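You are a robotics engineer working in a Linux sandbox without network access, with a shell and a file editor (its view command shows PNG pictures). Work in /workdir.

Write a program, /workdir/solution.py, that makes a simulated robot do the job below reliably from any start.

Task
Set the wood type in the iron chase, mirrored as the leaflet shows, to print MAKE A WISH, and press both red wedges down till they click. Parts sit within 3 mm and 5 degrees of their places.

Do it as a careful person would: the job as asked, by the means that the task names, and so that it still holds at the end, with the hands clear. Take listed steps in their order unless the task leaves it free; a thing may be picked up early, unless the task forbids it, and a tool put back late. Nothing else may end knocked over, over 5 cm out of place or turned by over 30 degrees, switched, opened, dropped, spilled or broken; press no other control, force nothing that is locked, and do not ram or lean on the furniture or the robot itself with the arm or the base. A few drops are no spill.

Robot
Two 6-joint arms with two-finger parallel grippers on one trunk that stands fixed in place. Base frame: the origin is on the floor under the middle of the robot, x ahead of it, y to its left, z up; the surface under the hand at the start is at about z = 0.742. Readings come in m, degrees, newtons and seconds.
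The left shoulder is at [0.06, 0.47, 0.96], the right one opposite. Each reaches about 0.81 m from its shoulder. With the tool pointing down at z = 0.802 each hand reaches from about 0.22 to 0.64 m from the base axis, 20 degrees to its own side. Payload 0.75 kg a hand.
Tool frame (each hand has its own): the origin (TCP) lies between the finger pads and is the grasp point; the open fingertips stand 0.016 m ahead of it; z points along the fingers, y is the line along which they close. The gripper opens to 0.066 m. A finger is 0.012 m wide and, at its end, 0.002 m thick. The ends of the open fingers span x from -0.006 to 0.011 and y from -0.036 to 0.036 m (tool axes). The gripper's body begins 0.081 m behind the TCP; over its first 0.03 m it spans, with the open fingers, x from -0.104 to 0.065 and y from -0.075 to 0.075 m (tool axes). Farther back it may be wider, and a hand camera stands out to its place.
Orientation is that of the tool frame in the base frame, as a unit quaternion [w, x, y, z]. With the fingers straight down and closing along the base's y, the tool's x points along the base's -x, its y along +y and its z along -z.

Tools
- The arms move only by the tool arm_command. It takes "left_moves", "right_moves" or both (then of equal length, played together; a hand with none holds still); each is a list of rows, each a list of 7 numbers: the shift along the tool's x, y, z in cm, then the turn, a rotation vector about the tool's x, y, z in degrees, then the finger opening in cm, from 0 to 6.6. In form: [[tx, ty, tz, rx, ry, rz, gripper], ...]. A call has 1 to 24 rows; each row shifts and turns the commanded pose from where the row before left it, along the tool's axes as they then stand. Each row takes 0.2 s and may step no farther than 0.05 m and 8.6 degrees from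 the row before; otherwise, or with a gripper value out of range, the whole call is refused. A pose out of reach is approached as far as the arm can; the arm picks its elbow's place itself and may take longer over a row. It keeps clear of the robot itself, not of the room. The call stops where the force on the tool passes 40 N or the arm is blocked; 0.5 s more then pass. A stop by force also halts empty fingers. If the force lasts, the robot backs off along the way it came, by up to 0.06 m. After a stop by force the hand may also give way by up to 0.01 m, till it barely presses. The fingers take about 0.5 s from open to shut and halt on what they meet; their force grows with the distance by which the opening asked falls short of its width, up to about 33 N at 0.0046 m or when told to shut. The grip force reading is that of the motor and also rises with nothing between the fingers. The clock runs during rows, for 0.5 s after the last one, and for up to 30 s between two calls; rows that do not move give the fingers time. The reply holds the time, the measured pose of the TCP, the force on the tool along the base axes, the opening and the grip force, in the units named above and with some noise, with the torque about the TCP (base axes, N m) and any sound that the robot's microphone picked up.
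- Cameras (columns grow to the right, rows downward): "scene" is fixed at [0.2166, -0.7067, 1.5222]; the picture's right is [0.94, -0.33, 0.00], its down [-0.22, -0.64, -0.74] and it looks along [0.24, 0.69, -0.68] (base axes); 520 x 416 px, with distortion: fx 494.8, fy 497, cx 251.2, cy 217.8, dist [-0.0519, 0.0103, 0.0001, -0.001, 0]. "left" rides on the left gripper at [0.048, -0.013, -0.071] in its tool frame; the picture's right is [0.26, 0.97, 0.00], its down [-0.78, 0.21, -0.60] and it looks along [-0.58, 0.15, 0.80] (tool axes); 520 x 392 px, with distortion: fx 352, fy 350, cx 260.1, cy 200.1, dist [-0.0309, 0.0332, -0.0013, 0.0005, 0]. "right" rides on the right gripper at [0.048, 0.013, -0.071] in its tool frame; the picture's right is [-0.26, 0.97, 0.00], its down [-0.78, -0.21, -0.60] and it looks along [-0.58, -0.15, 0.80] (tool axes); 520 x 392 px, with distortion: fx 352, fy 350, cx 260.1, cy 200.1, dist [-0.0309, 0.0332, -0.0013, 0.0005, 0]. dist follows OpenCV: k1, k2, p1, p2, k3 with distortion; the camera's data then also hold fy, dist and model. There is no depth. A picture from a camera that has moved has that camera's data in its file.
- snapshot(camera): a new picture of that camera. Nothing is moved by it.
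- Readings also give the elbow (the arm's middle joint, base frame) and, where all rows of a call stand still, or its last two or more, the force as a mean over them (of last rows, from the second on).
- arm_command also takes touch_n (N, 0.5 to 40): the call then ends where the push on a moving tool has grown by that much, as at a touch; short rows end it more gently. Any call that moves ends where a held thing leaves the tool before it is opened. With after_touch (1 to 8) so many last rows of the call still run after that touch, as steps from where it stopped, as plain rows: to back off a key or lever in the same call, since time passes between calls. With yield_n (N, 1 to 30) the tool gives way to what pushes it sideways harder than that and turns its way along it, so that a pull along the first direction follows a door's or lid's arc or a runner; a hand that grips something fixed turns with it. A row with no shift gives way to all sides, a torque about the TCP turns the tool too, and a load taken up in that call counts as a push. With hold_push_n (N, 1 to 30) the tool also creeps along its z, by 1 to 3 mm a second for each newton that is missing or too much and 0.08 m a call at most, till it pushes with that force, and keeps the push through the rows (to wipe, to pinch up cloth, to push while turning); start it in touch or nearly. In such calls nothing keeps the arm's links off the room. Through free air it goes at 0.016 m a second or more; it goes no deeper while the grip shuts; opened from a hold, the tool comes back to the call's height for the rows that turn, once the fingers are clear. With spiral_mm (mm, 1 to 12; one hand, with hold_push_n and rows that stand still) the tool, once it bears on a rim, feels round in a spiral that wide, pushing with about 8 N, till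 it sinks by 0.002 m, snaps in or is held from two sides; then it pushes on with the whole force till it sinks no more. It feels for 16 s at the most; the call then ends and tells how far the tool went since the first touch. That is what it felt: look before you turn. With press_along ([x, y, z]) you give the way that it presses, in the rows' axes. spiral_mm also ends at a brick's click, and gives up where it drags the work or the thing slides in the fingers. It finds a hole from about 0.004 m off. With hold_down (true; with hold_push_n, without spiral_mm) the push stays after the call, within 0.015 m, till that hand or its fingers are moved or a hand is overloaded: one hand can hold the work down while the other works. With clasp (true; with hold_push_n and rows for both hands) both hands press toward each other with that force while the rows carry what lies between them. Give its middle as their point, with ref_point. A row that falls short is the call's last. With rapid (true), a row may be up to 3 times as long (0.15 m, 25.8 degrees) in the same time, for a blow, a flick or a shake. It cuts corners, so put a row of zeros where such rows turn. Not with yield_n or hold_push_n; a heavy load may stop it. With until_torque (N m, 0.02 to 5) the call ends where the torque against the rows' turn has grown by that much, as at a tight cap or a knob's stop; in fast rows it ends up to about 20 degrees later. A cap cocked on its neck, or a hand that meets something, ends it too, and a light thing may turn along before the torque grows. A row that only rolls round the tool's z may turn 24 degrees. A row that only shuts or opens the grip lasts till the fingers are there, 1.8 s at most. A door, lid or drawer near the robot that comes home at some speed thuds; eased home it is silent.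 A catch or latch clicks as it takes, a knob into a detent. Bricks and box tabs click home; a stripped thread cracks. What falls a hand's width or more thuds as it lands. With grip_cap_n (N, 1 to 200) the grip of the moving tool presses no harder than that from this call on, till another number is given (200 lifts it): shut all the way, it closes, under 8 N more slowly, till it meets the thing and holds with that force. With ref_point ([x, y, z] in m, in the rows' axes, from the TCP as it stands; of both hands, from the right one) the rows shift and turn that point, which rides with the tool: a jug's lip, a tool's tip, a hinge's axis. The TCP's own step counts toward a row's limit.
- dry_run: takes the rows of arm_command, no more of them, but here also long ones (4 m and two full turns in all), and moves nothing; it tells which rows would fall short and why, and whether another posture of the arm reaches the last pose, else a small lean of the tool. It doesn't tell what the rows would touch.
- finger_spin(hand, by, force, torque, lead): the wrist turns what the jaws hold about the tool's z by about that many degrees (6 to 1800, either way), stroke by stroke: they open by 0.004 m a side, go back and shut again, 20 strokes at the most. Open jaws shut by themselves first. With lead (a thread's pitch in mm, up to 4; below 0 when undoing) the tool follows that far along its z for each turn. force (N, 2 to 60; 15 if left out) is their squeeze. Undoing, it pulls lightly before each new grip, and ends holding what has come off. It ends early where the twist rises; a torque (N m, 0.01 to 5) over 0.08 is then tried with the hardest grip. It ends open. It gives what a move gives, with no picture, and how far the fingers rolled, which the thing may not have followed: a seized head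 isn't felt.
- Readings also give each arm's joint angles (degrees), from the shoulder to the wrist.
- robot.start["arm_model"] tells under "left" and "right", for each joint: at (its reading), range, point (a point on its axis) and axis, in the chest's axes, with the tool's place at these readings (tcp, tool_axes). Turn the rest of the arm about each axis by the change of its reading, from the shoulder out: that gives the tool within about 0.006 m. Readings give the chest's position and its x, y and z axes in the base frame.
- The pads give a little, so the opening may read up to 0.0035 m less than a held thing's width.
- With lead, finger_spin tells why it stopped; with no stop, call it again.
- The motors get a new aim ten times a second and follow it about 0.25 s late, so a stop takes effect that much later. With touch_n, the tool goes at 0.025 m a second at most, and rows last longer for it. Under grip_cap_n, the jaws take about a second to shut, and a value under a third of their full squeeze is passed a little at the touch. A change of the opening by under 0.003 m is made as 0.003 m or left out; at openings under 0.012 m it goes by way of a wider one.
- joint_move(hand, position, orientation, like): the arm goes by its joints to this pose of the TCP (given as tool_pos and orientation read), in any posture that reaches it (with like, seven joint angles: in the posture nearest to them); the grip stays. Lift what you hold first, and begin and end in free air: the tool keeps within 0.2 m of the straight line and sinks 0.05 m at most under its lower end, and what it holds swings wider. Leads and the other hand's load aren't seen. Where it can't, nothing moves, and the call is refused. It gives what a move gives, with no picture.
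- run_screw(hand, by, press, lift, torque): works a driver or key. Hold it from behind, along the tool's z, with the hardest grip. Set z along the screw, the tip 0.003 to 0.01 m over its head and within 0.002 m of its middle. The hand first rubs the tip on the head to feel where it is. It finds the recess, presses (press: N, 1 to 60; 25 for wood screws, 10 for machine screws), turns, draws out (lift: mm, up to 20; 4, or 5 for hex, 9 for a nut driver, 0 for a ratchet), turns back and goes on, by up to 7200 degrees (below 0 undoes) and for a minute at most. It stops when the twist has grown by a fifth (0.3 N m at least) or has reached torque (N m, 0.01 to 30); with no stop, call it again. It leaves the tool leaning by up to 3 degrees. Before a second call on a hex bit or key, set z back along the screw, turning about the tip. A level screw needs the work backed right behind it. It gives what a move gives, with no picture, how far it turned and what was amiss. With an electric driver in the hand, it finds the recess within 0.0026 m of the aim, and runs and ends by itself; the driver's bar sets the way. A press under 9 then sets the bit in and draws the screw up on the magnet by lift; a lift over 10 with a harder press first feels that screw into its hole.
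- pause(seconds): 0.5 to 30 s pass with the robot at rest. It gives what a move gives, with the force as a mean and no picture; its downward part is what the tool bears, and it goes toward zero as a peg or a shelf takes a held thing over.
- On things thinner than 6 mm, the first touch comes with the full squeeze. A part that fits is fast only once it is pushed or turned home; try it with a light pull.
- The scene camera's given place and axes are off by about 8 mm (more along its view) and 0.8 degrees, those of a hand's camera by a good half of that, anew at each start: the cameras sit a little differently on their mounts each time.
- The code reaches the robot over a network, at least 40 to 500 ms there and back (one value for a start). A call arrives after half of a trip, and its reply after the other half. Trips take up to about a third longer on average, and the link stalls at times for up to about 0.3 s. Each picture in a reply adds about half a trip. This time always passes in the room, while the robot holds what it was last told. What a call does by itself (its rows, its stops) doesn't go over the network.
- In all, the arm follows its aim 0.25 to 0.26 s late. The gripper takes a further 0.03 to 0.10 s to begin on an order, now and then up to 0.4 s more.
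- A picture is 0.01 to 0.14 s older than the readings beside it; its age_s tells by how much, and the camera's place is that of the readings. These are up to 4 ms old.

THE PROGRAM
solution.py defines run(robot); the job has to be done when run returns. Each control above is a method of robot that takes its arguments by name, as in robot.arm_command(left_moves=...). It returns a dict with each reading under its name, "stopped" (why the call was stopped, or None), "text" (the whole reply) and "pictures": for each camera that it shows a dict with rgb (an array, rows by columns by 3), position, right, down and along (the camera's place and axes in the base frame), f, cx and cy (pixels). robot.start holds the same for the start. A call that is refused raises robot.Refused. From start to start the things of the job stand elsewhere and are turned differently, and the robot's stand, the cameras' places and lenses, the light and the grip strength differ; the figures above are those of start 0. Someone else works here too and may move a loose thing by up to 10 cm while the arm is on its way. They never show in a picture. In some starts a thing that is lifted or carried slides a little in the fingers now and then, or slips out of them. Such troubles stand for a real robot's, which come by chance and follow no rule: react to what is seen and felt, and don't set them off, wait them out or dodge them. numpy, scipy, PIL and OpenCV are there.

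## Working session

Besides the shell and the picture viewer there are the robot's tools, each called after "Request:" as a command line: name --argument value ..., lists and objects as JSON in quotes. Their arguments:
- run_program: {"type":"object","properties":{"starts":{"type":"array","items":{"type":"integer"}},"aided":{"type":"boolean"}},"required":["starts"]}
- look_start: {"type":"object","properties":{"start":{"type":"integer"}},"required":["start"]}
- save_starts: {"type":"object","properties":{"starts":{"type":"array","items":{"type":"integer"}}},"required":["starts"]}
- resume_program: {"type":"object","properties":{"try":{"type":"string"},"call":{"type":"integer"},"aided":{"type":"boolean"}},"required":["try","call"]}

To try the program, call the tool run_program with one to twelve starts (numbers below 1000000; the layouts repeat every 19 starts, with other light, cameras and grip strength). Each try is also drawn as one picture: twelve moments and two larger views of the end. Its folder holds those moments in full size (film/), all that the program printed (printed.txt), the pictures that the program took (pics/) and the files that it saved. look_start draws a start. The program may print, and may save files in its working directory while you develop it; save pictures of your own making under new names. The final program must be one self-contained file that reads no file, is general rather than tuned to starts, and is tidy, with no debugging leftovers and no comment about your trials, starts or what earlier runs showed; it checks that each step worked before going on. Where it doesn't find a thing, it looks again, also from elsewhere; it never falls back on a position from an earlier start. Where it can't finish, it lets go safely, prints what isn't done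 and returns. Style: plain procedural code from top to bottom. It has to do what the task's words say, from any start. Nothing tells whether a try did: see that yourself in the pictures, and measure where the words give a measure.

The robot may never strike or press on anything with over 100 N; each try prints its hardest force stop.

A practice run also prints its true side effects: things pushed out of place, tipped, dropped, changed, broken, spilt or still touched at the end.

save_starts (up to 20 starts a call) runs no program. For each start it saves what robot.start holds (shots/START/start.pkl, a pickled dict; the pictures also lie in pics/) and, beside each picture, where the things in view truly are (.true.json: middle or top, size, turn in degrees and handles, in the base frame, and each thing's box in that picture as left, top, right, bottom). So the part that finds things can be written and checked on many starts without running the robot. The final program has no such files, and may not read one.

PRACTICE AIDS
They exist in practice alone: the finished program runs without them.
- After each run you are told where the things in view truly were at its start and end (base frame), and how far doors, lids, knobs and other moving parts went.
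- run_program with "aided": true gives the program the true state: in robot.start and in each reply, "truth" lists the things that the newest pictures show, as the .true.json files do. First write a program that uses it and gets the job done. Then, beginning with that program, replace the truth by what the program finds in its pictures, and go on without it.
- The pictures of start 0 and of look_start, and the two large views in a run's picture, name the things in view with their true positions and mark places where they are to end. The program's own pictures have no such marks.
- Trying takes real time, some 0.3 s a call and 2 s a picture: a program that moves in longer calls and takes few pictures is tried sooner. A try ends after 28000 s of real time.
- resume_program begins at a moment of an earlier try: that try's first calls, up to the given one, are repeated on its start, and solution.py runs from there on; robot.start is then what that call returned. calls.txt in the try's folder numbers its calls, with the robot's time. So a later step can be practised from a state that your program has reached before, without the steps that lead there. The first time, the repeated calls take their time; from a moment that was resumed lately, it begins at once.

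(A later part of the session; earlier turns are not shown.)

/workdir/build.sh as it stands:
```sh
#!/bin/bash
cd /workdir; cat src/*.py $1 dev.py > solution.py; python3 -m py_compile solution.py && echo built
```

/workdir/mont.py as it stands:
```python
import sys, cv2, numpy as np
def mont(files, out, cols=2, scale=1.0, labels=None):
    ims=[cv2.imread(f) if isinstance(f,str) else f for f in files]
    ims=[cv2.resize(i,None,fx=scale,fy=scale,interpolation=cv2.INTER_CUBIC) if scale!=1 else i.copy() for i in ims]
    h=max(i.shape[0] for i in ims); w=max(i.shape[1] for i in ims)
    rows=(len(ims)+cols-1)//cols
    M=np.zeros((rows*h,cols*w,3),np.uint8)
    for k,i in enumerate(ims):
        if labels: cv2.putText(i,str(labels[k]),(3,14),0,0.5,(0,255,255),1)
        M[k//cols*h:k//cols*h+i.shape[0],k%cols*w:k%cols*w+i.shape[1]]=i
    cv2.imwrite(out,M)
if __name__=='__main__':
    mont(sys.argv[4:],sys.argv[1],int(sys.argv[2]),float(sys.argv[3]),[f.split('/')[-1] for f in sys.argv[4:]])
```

Request:
run_program --starts '[124,125,126,127,128,129,130,131,132,133,134,135]'

```text
start 124: the program ran to its end; ended at 1092 s after 623 calls; force stops 0; side effects: none; picture: runs/021_start124/film.png
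truly, at the start (base frame, m): letter m block middle [0.519, -0.146, 0.764], turned -85.0 degrees; letter a block middle [0.454, 0.009, 0.764], turned 91.0 degrees; letter k block middle [0.434, -0.309, 0.754], turned 138.0 degrees; letter e block middle [0.457, -0.254, 0.764], turned 153.0 degrees; blank spacer block middle [0.384, -0.194, 0.763], turned -108.0 degrees; letter a block middle [0.519, -0.208, 0.764], turned -85.0 degrees; star block middle [0.306, -0.23, 0.754], turned -32.0 degrees; letter w block middle [0.315, -0.05, 0.754], turned 132.0 degrees; letter i block middle [0.312, -0.172, 0.754], turned 141.0 degrees; letter s block middle [0.519, -0.022, 0.764], turned -91.0 degrees; letter h block middle [0.33, 0.035, 0.754], turned -86.0 degrees; exclamation mark block middle [0.519, -0.084, 0.764], turned 92.0 degrees; red wedge middle [0.404, -0.148, 0.76], turned 159.0 degrees; red wedge middle [0.454, -0.143, 0.76], turned 111.0 degrees; iron chase middle [0.474, 0.185, 0.75], turned -90.0 degrees; type tray middle [0.454, -0.115, 0.75], turned -90.0 degrees
truly, at the end (base frame, m): letter m block middle [0.503, 0.119, 0.758], turned -90.0 degrees; letter a block middle [0.503, 0.149, 0.758], turned -90.0 degrees; letter k block middle [0.503, 0.175, 0.758], turned -90.0 degrees; letter e block middle [0.503, 0.199, 0.758], turned -90.0 degrees; blank spacer block middle [0.502, 0.217, 0.757], turned 90.0 degrees; letter a block middle [0.503, 0.238, 0.758], turned -90.0 degrees; star block middle [0.446, 0.12, 0.758], turned -90.0 degrees; letter w block middle [0.446, 0.157, 0.758], turned -90.0 degrees; letter i block middle [0.446, 0.181, 0.758], turned 90.0 degrees; letter s block middle [0.445, 0.199, 0.758], turned -90.0 degrees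; letter h block middle [0.446, 0.224, 0.758], turned 90.0 degrees; exclamation mark block middle [0.446, 0.243, 0.758], turned -90.0 degrees; red wedge middle [0.445, 0.259, 0.761], turned -90.0 degrees; red wedge middle [0.502, 0.259, 0.761], turned 90.0 degrees; folded blue t-shirt middle [0.419, 0.47, 0.773], turned -89.0 degrees; purple album page middle [0.524, -0.455, 0.756], turned -90.0 degrees
Trying again, as the left hand does not get to its place

start 125: the program ran to its end; ended at 885 s after 529 calls; force stops 0; side effects: none; picture: runs/021_start125/film.png
truly, at the start (base frame, m): letter m block middle [0.519, -0.046, 0.764], turned -85.0 degrees; letter a block middle [0.454, 0.109, 0.764], turned 91.0 degrees; letter k block middle [0.415, -0.032, 0.764], turned 167.0 degrees; letter e block middle [0.49, -0.198, 0.754], turned -4.0 degrees; blank spacer block middle [0.373, -0.026, 0.763], turned 23.0 degrees; letter a block middle [0.519, -0.108, 0.764], turned -85.0 degrees; star block middle [0.389, 0.058, 0.764], turned 4.0 degrees; letter w block middle [0.313, -0.109, 0.754], turned -67.0 degrees; letter i block middle [0.462, -0.011, 0.764], turned -153.0 degrees; letter s block middle [0.519, 0.078, 0.764], turned -91.0 degrees; letter h block middle [0.344, 0.183, 0.754], turned -55.0 degrees; exclamation mark block middle [0.519, 0.016, 0.764], turned 92.0 degrees; red wedge middle [0.449, -0.206, 0.75], turned -70.0 degrees; red wedge middle [0.323, 0.011, 0.75], turned -22.0 degrees; iron chase middle [0.474, 0.285, 0.75], turned -90.0 degrees; type tray middle [0.454, -0.015, 0.75], turned -90.0 degrees
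truly, at the end (base frame, m): letter m block middle [0.503, 0.219, 0.758], turned -90.0 degrees; letter a block middle [0.503, 0.249, 0.758], turned -90.0 degrees; letter k block middle [0.503, 0.275, 0.758], turned -90.0 degrees; letter e block middle [0.503, 0.299, 0.758], turned -90.0 degrees; blank spacer block middle [0.503, 0.317, 0.757], turned -90.0 degrees; letter a block middle [0.503, 0.337, 0.758], turned -90.0 degrees; star block middle [0.446, 0.22, 0.758], turned -90.0 degrees; letter w block middle [0.445, 0.257, 0.758], turned -90.0 degrees; letter i block middle [0.446, 0.281, 0.758], turned -90.0 degrees; letter s block middle [0.445, 0.299, 0.758], turned -90.0 degrees; letter h block middle [0.446, 0.324, 0.758], turned -90.0 degrees; exclamation mark block middle [0.446, 0.344, 0.758], turned -90.0 degrees; red wedge middle [0.446, 0.359, 0.761], turned -90.0 degrees; red wedge middle [0.503, 0.359, 0.761], turned 90.0 degrees; folded blue t-shirt middle [0.419, 0.57, 0.773], turned -89.0 degrees; iron chase middle [0.474, 0.285, 0.75], turned -90.0 degrees

start 126: the program ran to its end; ended at 1048 s after 550 calls; force stops 0; side effects: none; picture: runs/021_start126/film.png
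truly, at the start (base frame, m): letter m block middle [0.519, -0.096, 0.764], turned -85.0 degrees; letter a block middle [0.454, 0.059, 0.764], turned 91.0 degrees; letter k block middle [0.341, -0.256, 0.754], turned -172.0 degrees; letter e block middle [0.383, -0.063, 0.764], turned -79.0 degrees; blank spacer block middle [0.313, -0.001, 0.753], turned -119.0 degrees; letter a block middle [0.519, -0.158, 0.764], turned -85.0 degrees; star block middle [0.453, -0.177, 0.764], turned 111.0 degrees; letter w block middle [0.464, -0.034, 0.764], turned -122.0 degrees; letter i block middle [0.299, -0.088, 0.754], turned 45.0 degrees; letter s block middle [0.519, 0.028, 0.764], turned -91.0 degrees; letter h block middle [0.341, 0.136, 0.754], turned 173.0 degrees; exclamation mark block middle [0.519, -0.034, 0.764], turned 92.0 degrees; red wedge middle [0.39, -0.204, 0.76], turned 69.0 degrees; red wedge middle [0.326, -0.154, 0.75], turned -130.0 degrees; type tray middle [0.454, -0.065, 0.75], turned -90.0 degrees; iron chase middle [0.474, 0.235, 0.75], turned -90.0 degrees
truly, at the end (base frame, m): letter m block middle [0.503, 0.169, 0.758], turned -90.0 degrees; letter a block middle [0.503, 0.199, 0.758], turned -90.0 degrees; letter k block middle [0.503, 0.225, 0.758], turned -90.0 degrees; letter e block middle [0.503, 0.249, 0.758], turned -90.0 degrees; blank spacer block middle [0.503, 0.267, 0.757], turned -90.0 degrees; letter a block middle [0.503, 0.287, 0.758], turned -90.0 degrees; star block middle [0.446, 0.17, 0.758], turned -90.0 degrees; letter w block middle [0.446, 0.207, 0.758], turned -90.0 degrees; letter i block middle [0.446, 0.231, 0.758], turned 90.0 degrees; letter s block middle [0.446, 0.249, 0.758], turned -90.0 degrees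; letter h block middle [0.446, 0.274, 0.758], turned 90.0 degrees; exclamation mark block middle [0.445, 0.293, 0.758], turned -90.0 degrees; red wedge middle [0.503, 0.309, 0.761], turned -90.0 degrees; red wedge middle [0.446, 0.309, 0.761], turned -90.0 degrees; folded blue t-shirt middle [0.419, 0.52, 0.773], turned -89.0 degrees; purple album page middle [0.524, -0.405, 0.756], turned -90.0 degrees

start 127: the program ran to its end; ended at 1337 s after 693 calls; force stops 0; side effects: none; picture: runs/021_start127/film.png
truly, at the start (base frame, m): letter m block middle [0.569, -0.046, 0.764], turned -85.0 degrees; letter a block middle [0.504, 0.109, 0.764], turned 91.0 degrees; letter k block middle [0.361, -0.142, 0.754], turned 122.0 degrees; letter e block middle [0.515, -0.21, 0.754], turned -122.0 degrees; blank spacer block middle [0.371, 0.064, 0.753], turned -102.0 degrees; letter a block middle [0.569, -0.108, 0.764], turned -85.0 degrees; star block middle [0.439, -0.077, 0.764], turned -86.0 degrees; letter w block middle [0.352, -0.073, 0.754], turned 134.0 degrees; letter i block middle [0.503, -0.102, 0.764], turned -143.0 degrees; letter s block middle [0.569, 0.078, 0.764], turned -91.0 degrees; letter h block middle [0.45, 0.12, 0.764], turned -179.0 degrees; exclamation mark block middle [0.569, 0.016, 0.764], turned 92.0 degrees; red wedge middle [0.539, -0.154, 0.76], turned -85.0 degrees; red wedge middle [0.462, -0.205, 0.75], turned -73.0 degrees; type tray middle [0.504, -0.015, 0.75], turned -90.0 degrees; purple album page middle [0.574, -0.355, 0.756], turned -90.0 degrees
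truly, at the end (base frame, m): letter m block middle [0.553, 0.219, 0.758], turned -90.0 degrees; letter a block middle [0.553, 0.249, 0.758], turned -90.0 degrees; letter k block middle [0.553, 0.275, 0.758], turned -90.0 degrees; letter e block middle [0.553, 0.299, 0.758], turned -90.0 degrees; blank spacer block middle [0.553, 0.317, 0.757], turned 90.0 degrees; letter a block middle [0.553, 0.337, 0.758], turned -90.0 degrees; star block middle [0.496, 0.22, 0.758], turned -90.0 degrees; letter w block middle [0.496, 0.257, 0.758], turned -90.0 degrees; letter i block middle [0.496, 0.281, 0.758], turned 90.0 degrees; letter s block middle [0.496, 0.299, 0.758], turned -90.0 degrees; letter h block middle [0.496, 0.324, 0.758], turned 90.0 degrees; exclamation mark block middle [0.496, 0.343, 0.758], turned -90.0 degrees; red wedge middle [0.496, 0.359, 0.761], turned 90.0 degrees; red wedge middle [0.553, 0.359, 0.761], turned -90.0 degrees; folded blue t-shirt middle [0.469, 0.57, 0.773], turned -89.0 degrees; iron chase middle [0.524, 0.285, 0.75], turned -90.0 degrees

start 128: the program ran to its end; ended at 1181 s after 582 calls; force stops 0; side effects: none; picture: runs/021_start128/film.png
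truly, at the start (base frame, m): letter m block middle [0.519, -0.096, 0.764], turned -85.0 degrees; letter a block middle [0.454, 0.059, 0.764], turned 91.0 degrees; letter k block middle [0.318, -0.238, 0.754], turned -87.0 degrees; letter e block middle [0.292, -0.087, 0.754], turned 169.0 degrees; blank spacer block middle [0.389, -0.007, 0.763], turned 21.0 degrees; letter a block middle [0.519, -0.158, 0.764], turned -85.0 degrees; star block middle [0.419, -0.165, 0.764], turned -174.0 degrees; letter w block middle [0.424, -0.253, 0.754], turned 157.0 degrees; letter i block middle [0.364, -0.257, 0.754], turned 158.0 degrees; letter s block middle [0.519, 0.028, 0.764], turned -91.0 degrees; letter h block middle [0.389, 0.059, 0.764], turned -90.0 degrees; exclamation mark block middle [0.519, -0.034, 0.764], turned 92.0 degrees; red wedge middle [0.325, 0.005, 0.75], turned 13.0 degrees; red wedge middle [0.441, -0.045, 0.76], turned 138.0 degrees; type tray middle [0.454, -0.065, 0.75], turned -90.0 degrees; iron chase middle [0.474, 0.235, 0.75], turned -90.0 degrees
truly, at the end (base frame, m): letter m block middle [0.503, 0.169, 0.758], turned -90.0 degrees; letter a block middle [0.503, 0.199, 0.758], turned -90.0 degrees; letter k block middle [0.503, 0.225, 0.758], turned -90.0 degrees; letter e block middle [0.503, 0.249, 0.758], turned -90.0 degrees; blank spacer block middle [0.503, 0.267, 0.757], turned -90.0 degrees; letter a block middle [0.503, 0.287, 0.758], turned -90.0 degrees; star block middle [0.446, 0.17, 0.758], turned -90.0 degrees; letter w block middle [0.446, 0.207, 0.758], turned -90.0 degrees; letter i block middle [0.446, 0.231, 0.758], turned -90.0 degrees; letter s block middle [0.446, 0.249, 0.758], turned -90.0 degrees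; letter h block middle [0.446, 0.274, 0.758], turned 90.0 degrees; exclamation mark block middle [0.446, 0.294, 0.758], turned -90.0 degrees; red wedge middle [0.503, 0.309, 0.761], turned 89.0 degrees; red wedge middle [0.446, 0.309, 0.761], turned -90.0 degrees; folded blue t-shirt middle [0.419, 0.52, 0.773], turned -89.0 degrees; folded blue t-shirt middle [0.429, 0.524, 0.752], turned -91.0 degrees

start 129: the program ran to its end; ended at 1197 s after 665 calls; force stops 0; side effects: none; picture: runs/021_start129/film.png
truly, at the start (base frame, m): letter m block middle [0.519, -0.146, 0.764], turned -85.0 degrees; letter a block middle [0.454, 0.009, 0.764], turned 91.0 degrees; letter k block middle [0.492, -0.314, 0.754], turned 86.0 degrees; letter e block middle [0.428, -0.051, 0.764], turned 176.0 degrees; blank spacer block middle [0.298, -0.222, 0.753], turned 138.0 degrees; letter a block middle [0.519, -0.208, 0.764], turned -85.0 degrees; star block middle [0.405, -0.119, 0.764], turned -89.0 degrees; letter w block middle [0.438, -0.306, 0.754], turned -60.0 degrees; letter i block middle [0.467, -0.211, 0.764], turned 27.0 degrees; letter s block middle [0.519, -0.022, 0.764], turned -91.0 degrees; letter h block middle [0.389, 0.009, 0.764], turned -90.0 degrees; exclamation mark block middle [0.519, -0.084, 0.764], turned 92.0 degrees; red wedge middle [0.312, -0.152, 0.75], turned 155.0 degrees; red wedge middle [0.321, -0.074, 0.75], turned -47.0 degrees; iron chase middle [0.474, 0.185, 0.75], turned -90.0 degrees; type tray middle [0.454, -0.115, 0.75], turned -90.0 degrees
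truly, at the end (base frame, m): letter m block middle [0.502, 0.119, 0.758], turned -90.0 degrees; letter a block middle [0.503, 0.149, 0.758], turned -90.0 degrees; letter k block middle [0.503, 0.175, 0.758], turned -90.0 degrees; letter e block middle [0.503, 0.199, 0.758], turned -90.0 degrees; blank spacer block middle [0.503, 0.217, 0.757], turned -90.0 degrees; letter a block middle [0.502, 0.237, 0.758], turned -90.0 degrees; star block middle [0.446, 0.12, 0.758], turned -90.0 degrees; letter w block middle [0.446, 0.157, 0.758], turned -90.0 degrees; letter i block middle [0.446, 0.181, 0.758], turned -90.0 degrees; letter s block middle [0.446, 0.199, 0.758], turned 90.0 degrees; letter h block middle [0.446, 0.224, 0.758], turned -90.0 degrees; exclamation mark block middle [0.445, 0.243, 0.758], turned -90.0 degrees; red wedge middle [0.446, 0.259, 0.761], turned -90.0 degrees; red wedge middle [0.503, 0.259, 0.761], turned 90.0 degrees; folded blue t-shirt middle [0.419, 0.47, 0.773], turned -89.0 degrees; purple album page middle [0.524, -0.455, 0.756], turned -90.0 degrees

start 130: the program ran to its end; ended at 998 s after 526 calls; force stops 0; side effects: none; picture: runs/021_start130/film.png
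truly, at the start (base frame, m): letter m block middle [0.519, -0.046, 0.764], turned -85.0 degrees; letter a block middle [0.454, 0.109, 0.764], turned 91.0 degrees; letter k block middle [0.32, -0.148, 0.754], turned 51.0 degrees; letter e block middle [0.326, -0.031, 0.754], turned -162.0 degrees; blank spacer block middle [0.409, 0.034, 0.763], turned 104.0 degrees; letter a block middle [0.519, -0.108, 0.764], turned -85.0 degrees; star block middle [0.457, -0.21, 0.754], turned -73.0 degrees; letter w block middle [0.299, 0.033, 0.754], turned 50.0 degrees; letter i block middle [0.329, -0.2, 0.754], turned -136.0 degrees; letter s block middle [0.519, 0.078, 0.764], turned -91.0 degrees; letter h block middle [0.353, 0.188, 0.754], turned 117.0 degrees; exclamation mark block middle [0.519, 0.016, 0.764], turned 92.0 degrees; red wedge middle [0.398, -0.024, 0.76], turned 90.0 degrees; red wedge middle [0.412, -0.15, 0.76], turned -95.0 degrees; type tray middle [0.454, -0.015, 0.75], turned -90.0 degrees; iron chase middle [0.474, 0.285, 0.75], turned -90.0 degrees
truly, at the end (base frame, m): letter m block middle [0.502, 0.219, 0.758], turned -90.0 degrees; letter a block middle [0.502, 0.249, 0.758], turned -90.0 degrees; letter k block middle [0.503, 0.275, 0.758], turned -90.0 degrees; letter e block middle [0.503, 0.299, 0.758], turned -90.0 degrees; blank spacer block middle [0.502, 0.317, 0.757], turned 90.0 degrees; letter a block middle [0.502, 0.337, 0.758], turned -90.0 degrees; star block middle [0.446, 0.22, 0.758], turned -90.0 degrees; letter w block middle [0.446, 0.257, 0.758], turned -90.0 degrees; letter i block middle [0.446, 0.281, 0.758], turned -90.0 degrees; letter s block middle [0.445, 0.299, 0.758], turned -90.0 degrees; letter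 h block middle [0.445, 0.324, 0.758], turned 90.0 degrees; exclamation mark block middle [0.445, 0.344, 0.758], turned -89.0 degrees; red wedge middle [0.502, 0.36, 0.761], turned 91.0 degrees; red wedge middle [0.445, 0.359, 0.761], turned -89.0 degrees; folded blue t-shirt middle [0.419, 0.57, 0.773], turned -89.0 degrees; iron chase middle [0.474, 0.285, 0.75], turned -90.0 degrees

start 131: the program ran to its end; ended at 880 s after 501 calls; force stops 0; side effects: none; picture: runs/021_start131/film.png
truly, at the start (base frame, m): letter m block middle [0.519, -0.046, 0.764], turned -85.0 degrees; letter a block middle [0.454, 0.109, 0.764], turned 91.0 degrees; letter k block middle [0.436, -0.06, 0.764], turned -89.0 degrees; letter e block middle [0.461, -0.21, 0.754], turned -22.0 degrees; blank spacer block middle [0.454, 0.047, 0.763], turned -93.0 degrees; letter a block middle [0.519, -0.108, 0.764], turned -85.0 degrees; star block middle [0.401, 0.041, 0.764], turned -169.0 degrees; letter w block middle [0.306, 0.035, 0.754], turned -133.0 degrees; letter i block middle [0.335, -0.1, 0.754], turned -150.0 degrees; letter s block middle [0.519, 0.078, 0.764], turned -91.0 degrees; letter h block middle [0.375, 0.119, 0.764], turned 34.0 degrees; exclamation mark block middle [0.519, 0.016, 0.764], turned 92.0 degrees; red wedge middle [0.444, -0.017, 0.76], turned 0.0 degrees; red wedge middle [0.435, -0.147, 0.76], turned 166.0 degrees; type tray middle [0.454, -0.015, 0.75], turned -90.0 degrees; purple album page middle [0.524, -0.355, 0.756], turned -90.0 degrees
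truly, at the end (base frame, m): letter m block middle [0.502, 0.219, 0.758], turned -90.0 degrees; letter a block middle [0.503, 0.249, 0.758], turned -90.0 degrees; letter k block middle [0.502, 0.276, 0.758], turned -90.0 degrees; letter e block middle [0.502, 0.3, 0.758], turned -90.0 degrees; blank spacer block middle [0.502, 0.317, 0.757], turned -90.0 degrees; letter a block middle [0.502, 0.337, 0.758], turned -90.0 degrees; star block middle [0.445, 0.22, 0.758], turned -90.0 degrees; letter w block middle [0.446, 0.257, 0.758], turned -90.0 degrees; letter i block middle [0.445, 0.281, 0.758], turned 90.0 degrees; letter s block middle [0.445, 0.299, 0.758], turned -90.0 degrees; letter h block middle [0.446, 0.324, 0.758], turned 90.0 degrees; exclamation mark block middle [0.445, 0.344, 0.758], turned -90.0 degrees; red wedge middle [0.502, 0.36, 0.761], turned -90.0 degrees; red wedge middle [0.445, 0.36, 0.761], turned -89.0 degrees; folded blue t-shirt middle [0.419, 0.57, 0.773], turned -89.0 degrees; iron chase middle [0.474, 0.285, 0.75], turned -90.0 degrees

start 132: the program ran to its end; ended at 1147 s after 658 calls; force stops 0; side effects: none; picture: runs/021_start132/film.png
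truly, at the start (base frame, m): letter m block middle [0.519, -0.196, 0.764], turned -85.0 degrees; letter a block middle [0.454, -0.041, 0.764], turned 91.0 degrees; letter k block middle [0.376, -0.17, 0.764], turned -86.0 degrees; letter e block middle [0.467, -0.241, 0.764], turned 136.0 degrees; blank spacer block middle [0.391, -0.078, 0.763], turned -84.0 degrees; letter a block middle [0.519, -0.258, 0.764], turned -85.0 degrees; star block middle [0.315, -0.091, 0.754], turned 36.0 degrees; letter w block middle [0.302, -0.159, 0.754], turned -42.0 degrees; letter i block middle [0.324, -0.244, 0.754], turned 173.0 degrees; letter s block middle [0.519, -0.072, 0.764], turned -91.0 degrees; letter h block middle [0.352, 0.043, 0.754], turned 159.0 degrees; exclamation mark block middle [0.519, -0.134, 0.764], turned 92.0 degrees; red wedge middle [0.295, -0.312, 0.75], turned 116.0 degrees; red wedge middle [0.376, -0.238, 0.76], turned 163.0 degrees; iron chase middle [0.474, 0.135, 0.75], turned -90.0 degrees; type tray middle [0.454, -0.165, 0.75], turned -90.0 degrees
truly, at the end (base frame, m): letter m block middle [0.503, 0.069, 0.758], turned -90.0 degrees; letter a block middle [0.503, 0.099, 0.758], turned -90.0 degrees; letter k block middle [0.503, 0.125, 0.758], turned -90.0 degrees; letter e block middle [0.503, 0.149, 0.758], turned -90.0 degrees; blank spacer block middle [0.503, 0.167, 0.757], turned 90.0 degrees; letter a block middle [0.503, 0.187, 0.758], turned -90.0 degrees; star block middle [0.446, 0.07, 0.758], turned -90.0 degrees; letter w block middle [0.446, 0.107, 0.758], turned -90.0 degrees; letter i block middle [0.446, 0.131, 0.758], turned 90.0 degrees; letter s block middle [0.446, 0.149, 0.758], turned -90.0 degrees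; letter h block middle [0.446, 0.174, 0.758], turned 90.0 degrees; exclamation mark block middle [0.446, 0.194, 0.758], turned -90.0 degrees; red wedge middle [0.503, 0.209, 0.761], turned 90.0 degrees; folded blue t-shirt middle [0.419, 0.42, 0.773], turned -89.0 degrees; folded blue t-shirt middle [0.429, 0.424, 0.752], turned -91.0 degrees; purple album page middle [0.524, -0.505, 0.756], turned -90.0 degrees

start 133: the program ran to its end; ended at 1029 s after 592 calls; force stops 0; side effects: none; picture: runs/021_start133/film.png
truly, at the start (base frame, m): letter m block middle [0.508, -0.158, 0.764], turned -17.0 degrees; letter a block middle [0.454, 0.009, 0.764], turned 91.0 degrees; letter k block middle [0.379, -0.254, 0.764], turned -69.0 degrees; letter e block middle [0.403, -0.122, 0.764], turned -15.0 degrees; blank spacer block middle [0.46, -0.306, 0.753], turned 98.0 degrees; letter a block middle [0.519, -0.208, 0.764], turned -85.0 degrees; star block middle [0.321, -0.051, 0.754], turned 21.0 degrees; letter w block middle [0.454, -0.115, 0.764], turned -95.0 degrees; letter i block middle [0.297, -0.271, 0.754], turned -146.0 degrees; letter s block middle [0.519, -0.022, 0.764], turned -91.0 degrees; letter h block middle [0.389, 0.009, 0.764], turned -90.0 degrees; exclamation mark block middle [0.519, -0.084, 0.764], turned 92.0 degrees; red wedge middle [0.324, -0.106, 0.75], turned 74.0 degrees; red wedge middle [0.503, -0.315, 0.75], turned -90.0 degrees; type tray middle [0.454, -0.115, 0.75], turned -90.0 degrees; iron chase middle [0.474, 0.185, 0.75], turned -90.0 degrees
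truly, at the end (base frame, m): letter m block middle [0.503, 0.119, 0.758], turned -90.0 degrees; letter a block middle [0.503, 0.149, 0.758], turned -90.0 degrees; letter k block middle [0.503, 0.176, 0.758], turned -90.0 degrees; letter e block middle [0.502, 0.2, 0.758], turned -90.0 degrees; blank spacer block middle [0.502, 0.217, 0.757], turned -90.0 degrees; letter a block middle [0.502, 0.237, 0.758], turned -90.0 degrees; star block middle [0.446, 0.121, 0.758], turned -90.0 degrees; letter w block middle [0.446, 0.157, 0.758], turned -90.0 degrees; letter i block middle [0.446, 0.182, 0.758], turned 90.0 degrees; letter s block middle [0.445, 0.2, 0.758], turned 90.0 degrees; letter h block middle [0.445, 0.224, 0.758], turned -90.0 degrees; exclamation mark block middle [0.445, 0.244, 0.758], turned -90.0 degrees; red wedge middle [0.502, 0.26, 0.761], turned 90.0 degrees; red wedge middle [0.445, 0.26, 0.761], turned 90.0 degrees; folded blue t-shirt middle [0.419, 0.47, 0.773], turned -89.0 degrees; purple album page middle [0.524, -0.455, 0.756], turned -90.0 degrees

start 134: the program ran to its end; ended at 1124 s after 662 calls; force stops 0; side effects: none; picture: runs/021_start134/film.png
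truly, at the start (base frame, m): letter m block middle [0.506, -0.132, 0.764], turned 14.0 degrees; letter a block middle [0.454, 0.009, 0.764], turned 91.0 degrees; letter k block middle [0.319, -0.082, 0.754], turned 174.0 degrees; letter e block middle [0.44, -0.048, 0.764], turned -173.0 degrees; blank spacer block middle [0.388, -0.245, 0.763], turned -94.0 degrees; letter a block middle [0.519, -0.208, 0.764], turned -85.0 degrees; star block middle [0.381, -0.125, 0.764], turned -114.0 degrees; letter w block middle [0.473, -0.305, 0.754], turned -147.0 degrees; letter i block middle [0.37, -0.056, 0.764], turned -14.0 degrees; letter s block middle [0.519, -0.022, 0.764], turned -91.0 degrees; letter h block middle [0.371, 0.104, 0.754], turned 126.0 degrees; exclamation mark block middle [0.519, -0.084, 0.764], turned 92.0 degrees; red wedge middle [0.308, -0.159, 0.75], turned -16.0 degrees; red wedge middle [0.302, -0.238, 0.75], turned 0.0 degrees; iron chase middle [0.474, 0.185, 0.75], turned -90.0 degrees; type tray middle [0.454, -0.115, 0.75], turned -90.0 degrees
truly, at the end (base frame, m): letter m block middle [0.503, 0.119, 0.758], turned -90.0 degrees; letter a block middle [0.503, 0.149, 0.758], turned -90.0 degrees; letter k block middle [0.503, 0.175, 0.758], turned -90.0 degrees; letter e block middle [0.503, 0.199, 0.758], turned -90.0 degrees; blank spacer block middle [0.503, 0.217, 0.757], turned -90.0 degrees; letter a block middle [0.503, 0.237, 0.758], turned -91.0 degrees; star block middle [0.446, 0.12, 0.758], turned -90.0 degrees; letter w block middle [0.446, 0.157, 0.758], turned -90.0 degrees; letter i block middle [0.446, 0.181, 0.758], turned -90.0 degrees; letter s block middle [0.446, 0.199, 0.758], turned -90.0 degrees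; letter h block middle [0.446, 0.224, 0.758], turned -90.0 degrees; exclamation mark block middle [0.446, 0.243, 0.758], turned -90.0 degrees; red wedge middle [0.503, 0.259, 0.761], turned 90.0 degrees; red wedge middle [0.446, 0.259, 0.761], turned 90.0 degrees; folded blue t-shirt middle [0.419, 0.47, 0.773], turned -89.0 degrees; folded blue t-shirt middle [0.429, 0.474, 0.752], turned -91.0 degrees

start 135: the program ran to its end; ended at 959 s after 526 calls; force stops 0; side effects: none; picture: runs/021_start135/film.png
truly, at the start (base frame, m): letter m block middle [0.519, -0.046, 0.764], turned -85.0 degrees; letter a block middle [0.454, 0.109, 0.764], turned 91.0 degrees; letter k block middle [0.458, -0.138, 0.764], turned 125.0 degrees; letter e block middle [0.469, -0.014, 0.764], turned -23.0 degrees; blank spacer block middle [0.454, 0.047, 0.763], turned -93.0 degrees; letter a block middle [0.519, -0.108, 0.764], turned -85.0 degrees; star block middle [0.315, -0.073, 0.754], turned -53.0 degrees; letter w block middle [0.32, -0.158, 0.754], turned 25.0 degrees; letter i block middle [0.39, -0.062, 0.764], turned -51.0 degrees; letter s block middle [0.519, 0.078, 0.764], turned -91.0 degrees; letter h block middle [0.389, 0.109, 0.764], turned -90.0 degrees; exclamation mark block middle [0.519, 0.016, 0.764], turned 92.0 degrees; red wedge middle [0.414, -0.204, 0.75], turned 64.0 degrees; red wedge middle [0.328, 0.003, 0.75], turned 162.0 degrees; type tray middle [0.454, -0.015, 0.75], turned -90.0 degrees; iron chase middle [0.474, 0.285, 0.75], turned -90.0 degrees
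truly, at the end (base frame, m): letter m block middle [0.503, 0.219, 0.758], turned -90.0 degrees; letter a block middle [0.503, 0.249, 0.758], turned -90.0 degrees; letter k block middle [0.503, 0.275, 0.758], turned -90.0 degrees; letter e block middle [0.503, 0.299, 0.758], turned -90.0 degrees; blank spacer block middle [0.503, 0.317, 0.757], turned -90.0 degrees; letter a block middle [0.503, 0.337, 0.758], turned -90.0 degrees; star block middle [0.446, 0.22, 0.758], turned -90.0 degrees; letter w block middle [0.446, 0.257, 0.758], turned -90.0 degrees; letter i block middle [0.446, 0.281, 0.758], turned -90.0 degrees; letter s block middle [0.446, 0.299, 0.758], turned -90.0 degrees; letter h block middle [0.446, 0.324, 0.758], turned 90.0 degrees; exclamation mark block middle [0.446, 0.343, 0.758], turned -90.0 degrees; red wedge middle [0.446, 0.359, 0.761], turned -90.0 degrees; red wedge middle [0.503, 0.359, 0.761], turned 90.0 degrees; folded blue t-shirt middle [0.419, 0.57, 0.773], turned -89.0 degrees; iron chase middle [0.474, 0.285, 0.75], turned -90.0 degrees
```

```bash
cd /workdir && cat ends.py; cat runs/021_*/printed.txt; python3 ends.py 1 runs/021_*; cp v/a.png v/b.png; python3 ends.py 3 runs/021_start132
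```

```text
import sys,glob,os,cv2
from mont import mont
ims=[];L=[]
for d in sys.argv[2:]:
    fs=sorted(glob.glob(d+'/pics/*.png'),key=lambda f:int(os.path.basename(f).split('_')[0]))
    for f in fs[-int(sys.argv[1]):]: ims.append(cv2.imread(f));L.append(d.split('start')[1])
mont(ims,'v/a.png',3,labels=L)
Trying again, as the left hand does not get to its place
```

View /workdir/v/b.png

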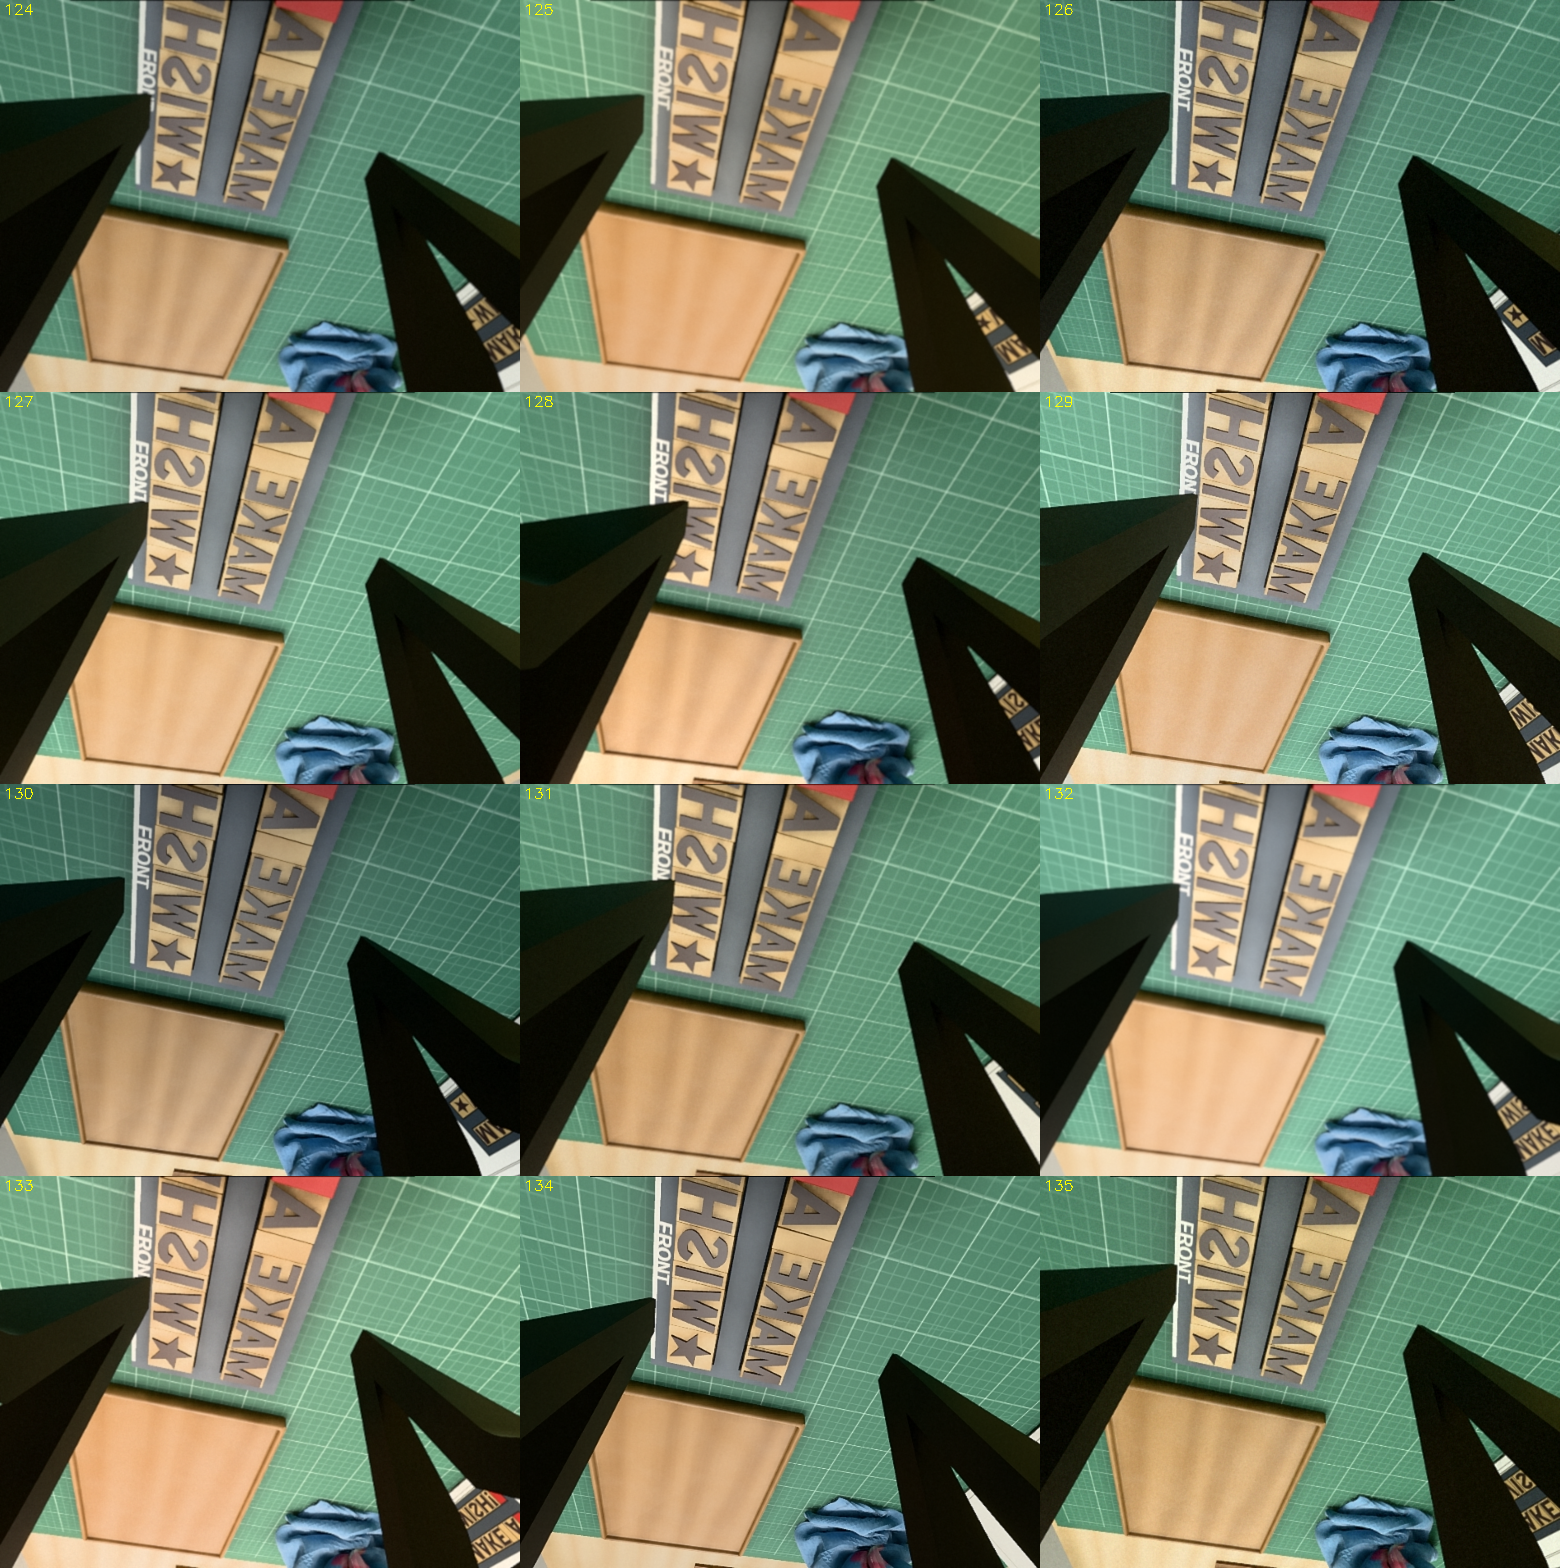

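View /workdir/v/a.png

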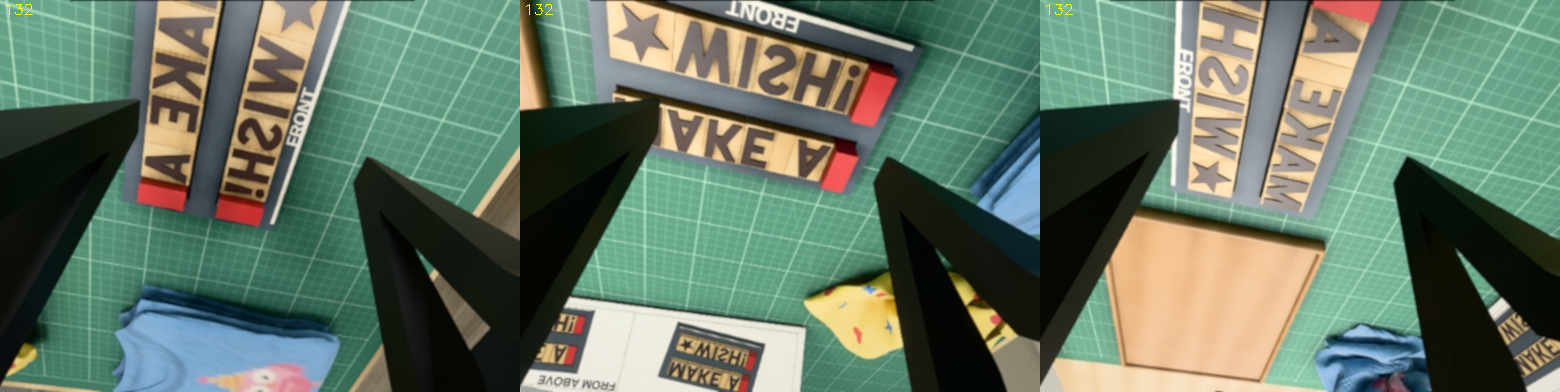

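```bash
cd /workdir && ls runs/021_start124 runs/021_start124/pics | head -20; head -5 runs/021_start124/calls.txt | cut -c1-400; ./build.sh
```

```text
runs/021_start124:
calls.txt
film
film.png
pics
printed.txt
solution.py

runs/021_start124/pics:
000_left.json
000_left.png
000_right.json
000_right.png
000_scene.json
000_scene.png
007_left.json
007_left.png
009_left.json
009_left.png
011_left.json
1 0.8 s joint_move
2 2.8 s arm_command
3 3.8 s arm_command
4 4.7 s joint_move
5 6.9 s arm_command
built
```

Request:
run_program --starts '[124]' --aided true

```text
start 124: the program ran to its end; ended at 941 s after 542 calls; force stops 0; side effects: none; picture: runs/022_start124/film.png
truly, at the start (base frame, m): letter m block middle [0.519, -0.146, 0.764], turned -85.0 degrees; letter a block middle [0.454, 0.009, 0.764], turned 91.0 degrees; letter k block middle [0.434, -0.309, 0.754], turned 138.0 degrees; letter e block middle [0.457, -0.254, 0.764], turned 153.0 degrees; blank spacer block middle [0.384, -0.194, 0.763], turned -108.0 degrees; letter a block middle [0.519, -0.208, 0.764], turned -85.0 degrees; star block middle [0.306, -0.23, 0.754], turned -32.0 degrees; letter w block middle [0.315, -0.05, 0.754], turned 132.0 degrees; letter i block middle [0.312, -0.172, 0.754], turned 141.0 degrees; letter s block middle [0.519, -0.022, 0.764], turned -91.0 degrees; letter h block middle [0.33, 0.035, 0.754], turned -86.0 degrees; exclamation mark block middle [0.519, -0.084, 0.764], turned 92.0 degrees; red wedge middle [0.404, -0.148, 0.76], turned 159.0 degrees; red wedge middle [0.454, -0.143, 0.76], turned 111.0 degrees; iron chase middle [0.474, 0.185, 0.75], turned -90.0 degrees; type tray middle [0.454, -0.115, 0.75], turned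 -90.0 degrees
truly, at the end (base frame, m): letter m block middle [0.503, 0.119, 0.758], turned -90.0 degrees; letter a block middle [0.503, 0.149, 0.758], turned -90.0 degrees; letter k block middle [0.503, 0.175, 0.758], turned -90.0 degrees; letter e block middle [0.502, 0.199, 0.758], turned -90.0 degrees; blank spacer block middle [0.503, 0.217, 0.757], turned 90.0 degrees; letter a block middle [0.502, 0.237, 0.758], turned -91.0 degrees; star block middle [0.445, 0.12, 0.758], turned -90.0 degrees; letter w block middle [0.445, 0.157, 0.758], turned -90.0 degrees; letter i block middle [0.446, 0.181, 0.758], turned 90.0 degrees; letter s block middle [0.446, 0.199, 0.758], turned -90.0 degrees; letter h block middle [0.446, 0.224, 0.758], turned 90.0 degrees; exclamation mark block middle [0.446, 0.244, 0.758], turned -90.0 degrees; red wedge middle [0.446, 0.259, 0.761], turned -90.0 degrees; red wedge middle [0.503, 0.259, 0.761], turned 90.0 degrees; folded blue t-shirt middle [0.419, 0.47, 0.773], turned -89.0 degrees; purple album page middle [0.524, -0.455, 0.756], turned -90.0 degrees
Trying again, as the fingers met something on their way down
```

```bash
cd /workdir && cp final_021.py solution.py; grep -n -B14 -A22 "TROUBLE" runs/022_start124/log.txt | cut -c1-170; echo; grep -n "joint_move" runs/021_start124/calls.txt; grep -n snapshot runs/021_start124/calls.txt | awk '{printf "%s ", $1}' | sed 's/[0-9]*://g'
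```

```text
1-[54] tray [0.65]
2-[54] squares [0.61, 0.31, 0.22, 0.23, 0.05, 0.07, 0.25, 0.05, 0.08]
3-[54] chase [0.49, 0.38]
4-[54] [('star', 0.78), ('I', 0.71), ('S', 0.71), ('E', 0.68), ('W', 0.67), ('A', 0.66), ('A', 0.65), ('H', 0.65), ('!', 0.65), ('wedge', 0.65), ('wedge', 0.64), ('K', 0.
5-[54] STEP M right  3.9 (0.0, 0) [ 504.9 -161.   762.3] -> [389.7 -50.  762.5]
6-[57]     again A 0.7 0.75 [ 0.1 -0.1 -0.1]
7-[57]     again ! 0.77 0.95 [ 0.1 -0.2 -0.1]
8-[57]     again wedge 0.7 1.72 [-0.1 -0.  -0.6]
9-[57]     again M 0.69 1.0 [0.1 0.1 0. ]
10-[58]     settle [-1.3  1.1  0.5] [0.  0.3 0.4]
11-[59]     settle [ 0.4 -0.1  0.7] [0.1 0.  0.2]
12-[60]   at grasp [ 2.8  3.6 13.6]
13:[60] TROUBLE the fingers met something on their way down
14-[71] doubted []
15-[71]     again S 0.68 2.91 [ 0.3 -0.3 -0.2]
16-[71]     again E 0.59 2.0 [ 0.6  0.4 -0. ]
17-[71]     again wedge 0.63 5.05 [ 0.8 -0.   0.3]
18-[71]     again wedge 0.71 4.67 [ 0.7 -0.1  0.2]
19-[71]     again ! 0.7 2.65 [ 0.3 -0.1 -0.1]
20-[71]     again A 0.64 2.93 [ 0.5  0.1 -0.1]
21-[71] missing []
22-[71] STEP M right  4.1 (0.0, 0) [ 511.6 -131.3  763.1] -> [389.7 -50.  762.5]
23-[74]     again ! 0.0 0.0 [0. 0. 0.]
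24-[74]     again M 0.77 1.0 [ 0.1  0.  -0. ]
25-[75]     settle [ 0.3 -1.1  1.1] [-0.1  0.2  0.1]
26-[76]   at grasp [-0.8  0.5 -1.3]
27-[76]     settle [ 0.8 -0.5  1.3] [-0.1  0.1  0.1]
28-[77]   width 32.9 34.0
29-[81]   load 0.59 0 [-0.1  0.2 -0.  -0.1 -0.4 -0.2]
30-[82]   put [0.1 0.9 0.6] 8.015951220282425
31-[84] STEP M left final 1.0 (0.0, 0) [389.9 -49.  762.5] -> [0. 0. 0.]
32-[88]     again A 0.26 0.2 [-0.3  0.1 -0.2]
33-[88]     again M 0.74 1.0 [-0.5  0.5 -0.4]
34-[89]     settle [-0.6 -0.5  0.9] [ 0.1  0.1 -0.1]
35-[90]   at grasp [-0.1  1.  -1.4]

1:1 0.8 s joint_move
4:4 4.7 s joint_move
6 8 10 12 14 16 18 20 22 24 26 30 32 34 36 38 40 42 44 46 48 50 52 54 57 64 72 79 88 91 94 96 98 100 105 113 121 129 133 140 144 151 159 166 172 176 184 191 197 203 207 209 211 213 215 217 219 221 223 225 227 229 231 235 237 239 241 243 245 247 249 251 253 255 259 262 269 276 282 289 293 300 307 314 318 324 328 337 344 350 356 359 365 371 375 382 389 395 401 405 414 416 419 425 431 434 441 447 453 460 465 475 483 489 495 499 501 503 507 510 514 517 520 527 536 538 541 548 553 567 575 582 584 588 594 599 604 618 620 622 
```

```bash
cd /workdir && sed -n 55,104p runs/021_start124/calls.txt | tr '\n' ';'; echo; python3 - <<'EOF'
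import glob,os,cv2
from mont import mont
d='runs/021_start124'
fs=sorted([f for f in glob.glob(d+'/pics/*.png') if not os.path.basename(f).startswith('000')],key=lambda f:int(os.path.basename(f).split('_')[0]))
ns=[int(l.split()[0]) for l in open(d+'/calls.txt') if 'snapshot' in l]
sel=[(n,f) for n,f in zip(ns,fs) if 55<n<115]
mont([cv2.imread(f) for n,f in sel],'v/a.png',3,labels=[n for n,f in sel])
EOF
```

```text
55 99.7 s arm_command;56 104.7 s arm_command;57 104.8 s snapshot;58 107.8 s arm_command;59 109.4 s arm_command;60 110.6 s arm_command;61 111.8 s arm_command;62 114.1 s arm_command;63 115.5 s arm_command;64 115.6 s snapshot;65 117.6 s arm_command;66 118.8 s arm_command;67 120.4 s arm_command;68 125.9 s arm_command;69 126.7 s arm_command;70 127.9 s arm_command;71 131.4 s arm_command;72 131.5 s snapshot;73 134.3 s arm_command;74 135.9 s arm_command;75 137.7 s arm_command;76 138.9 s arm_command;77 141.3 s arm_command;78 142.3 s arm_command;79 142.4 s snapshot;80 144.1 s arm_command;81 145.2 s arm_command;82 146.2 s arm_command;83 147.2 s arm_command;84 149.0 s arm_command;85 150.7 s arm_command;86 151.9 s arm_command;87 153.5 s arm_command;88 153.6 s snapshot;89 155.0 s arm_command;90 156.6 s arm_command;91 156.7 s snapshot;92 159.0 s arm_command;93 160.7 s arm_command;94 160.8 s snapshot;95 164.3 s arm_command;96 164.4 s snapshot;97 167.9 s arm_command;98 168.1 s snapshot;99 171.9 s arm_command;100 172.0 s snapshot;101 188.6 s arm_command;102 189.8 s arm_command;103 191.0 s arm_command;104 194.5 s arm_command;
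```

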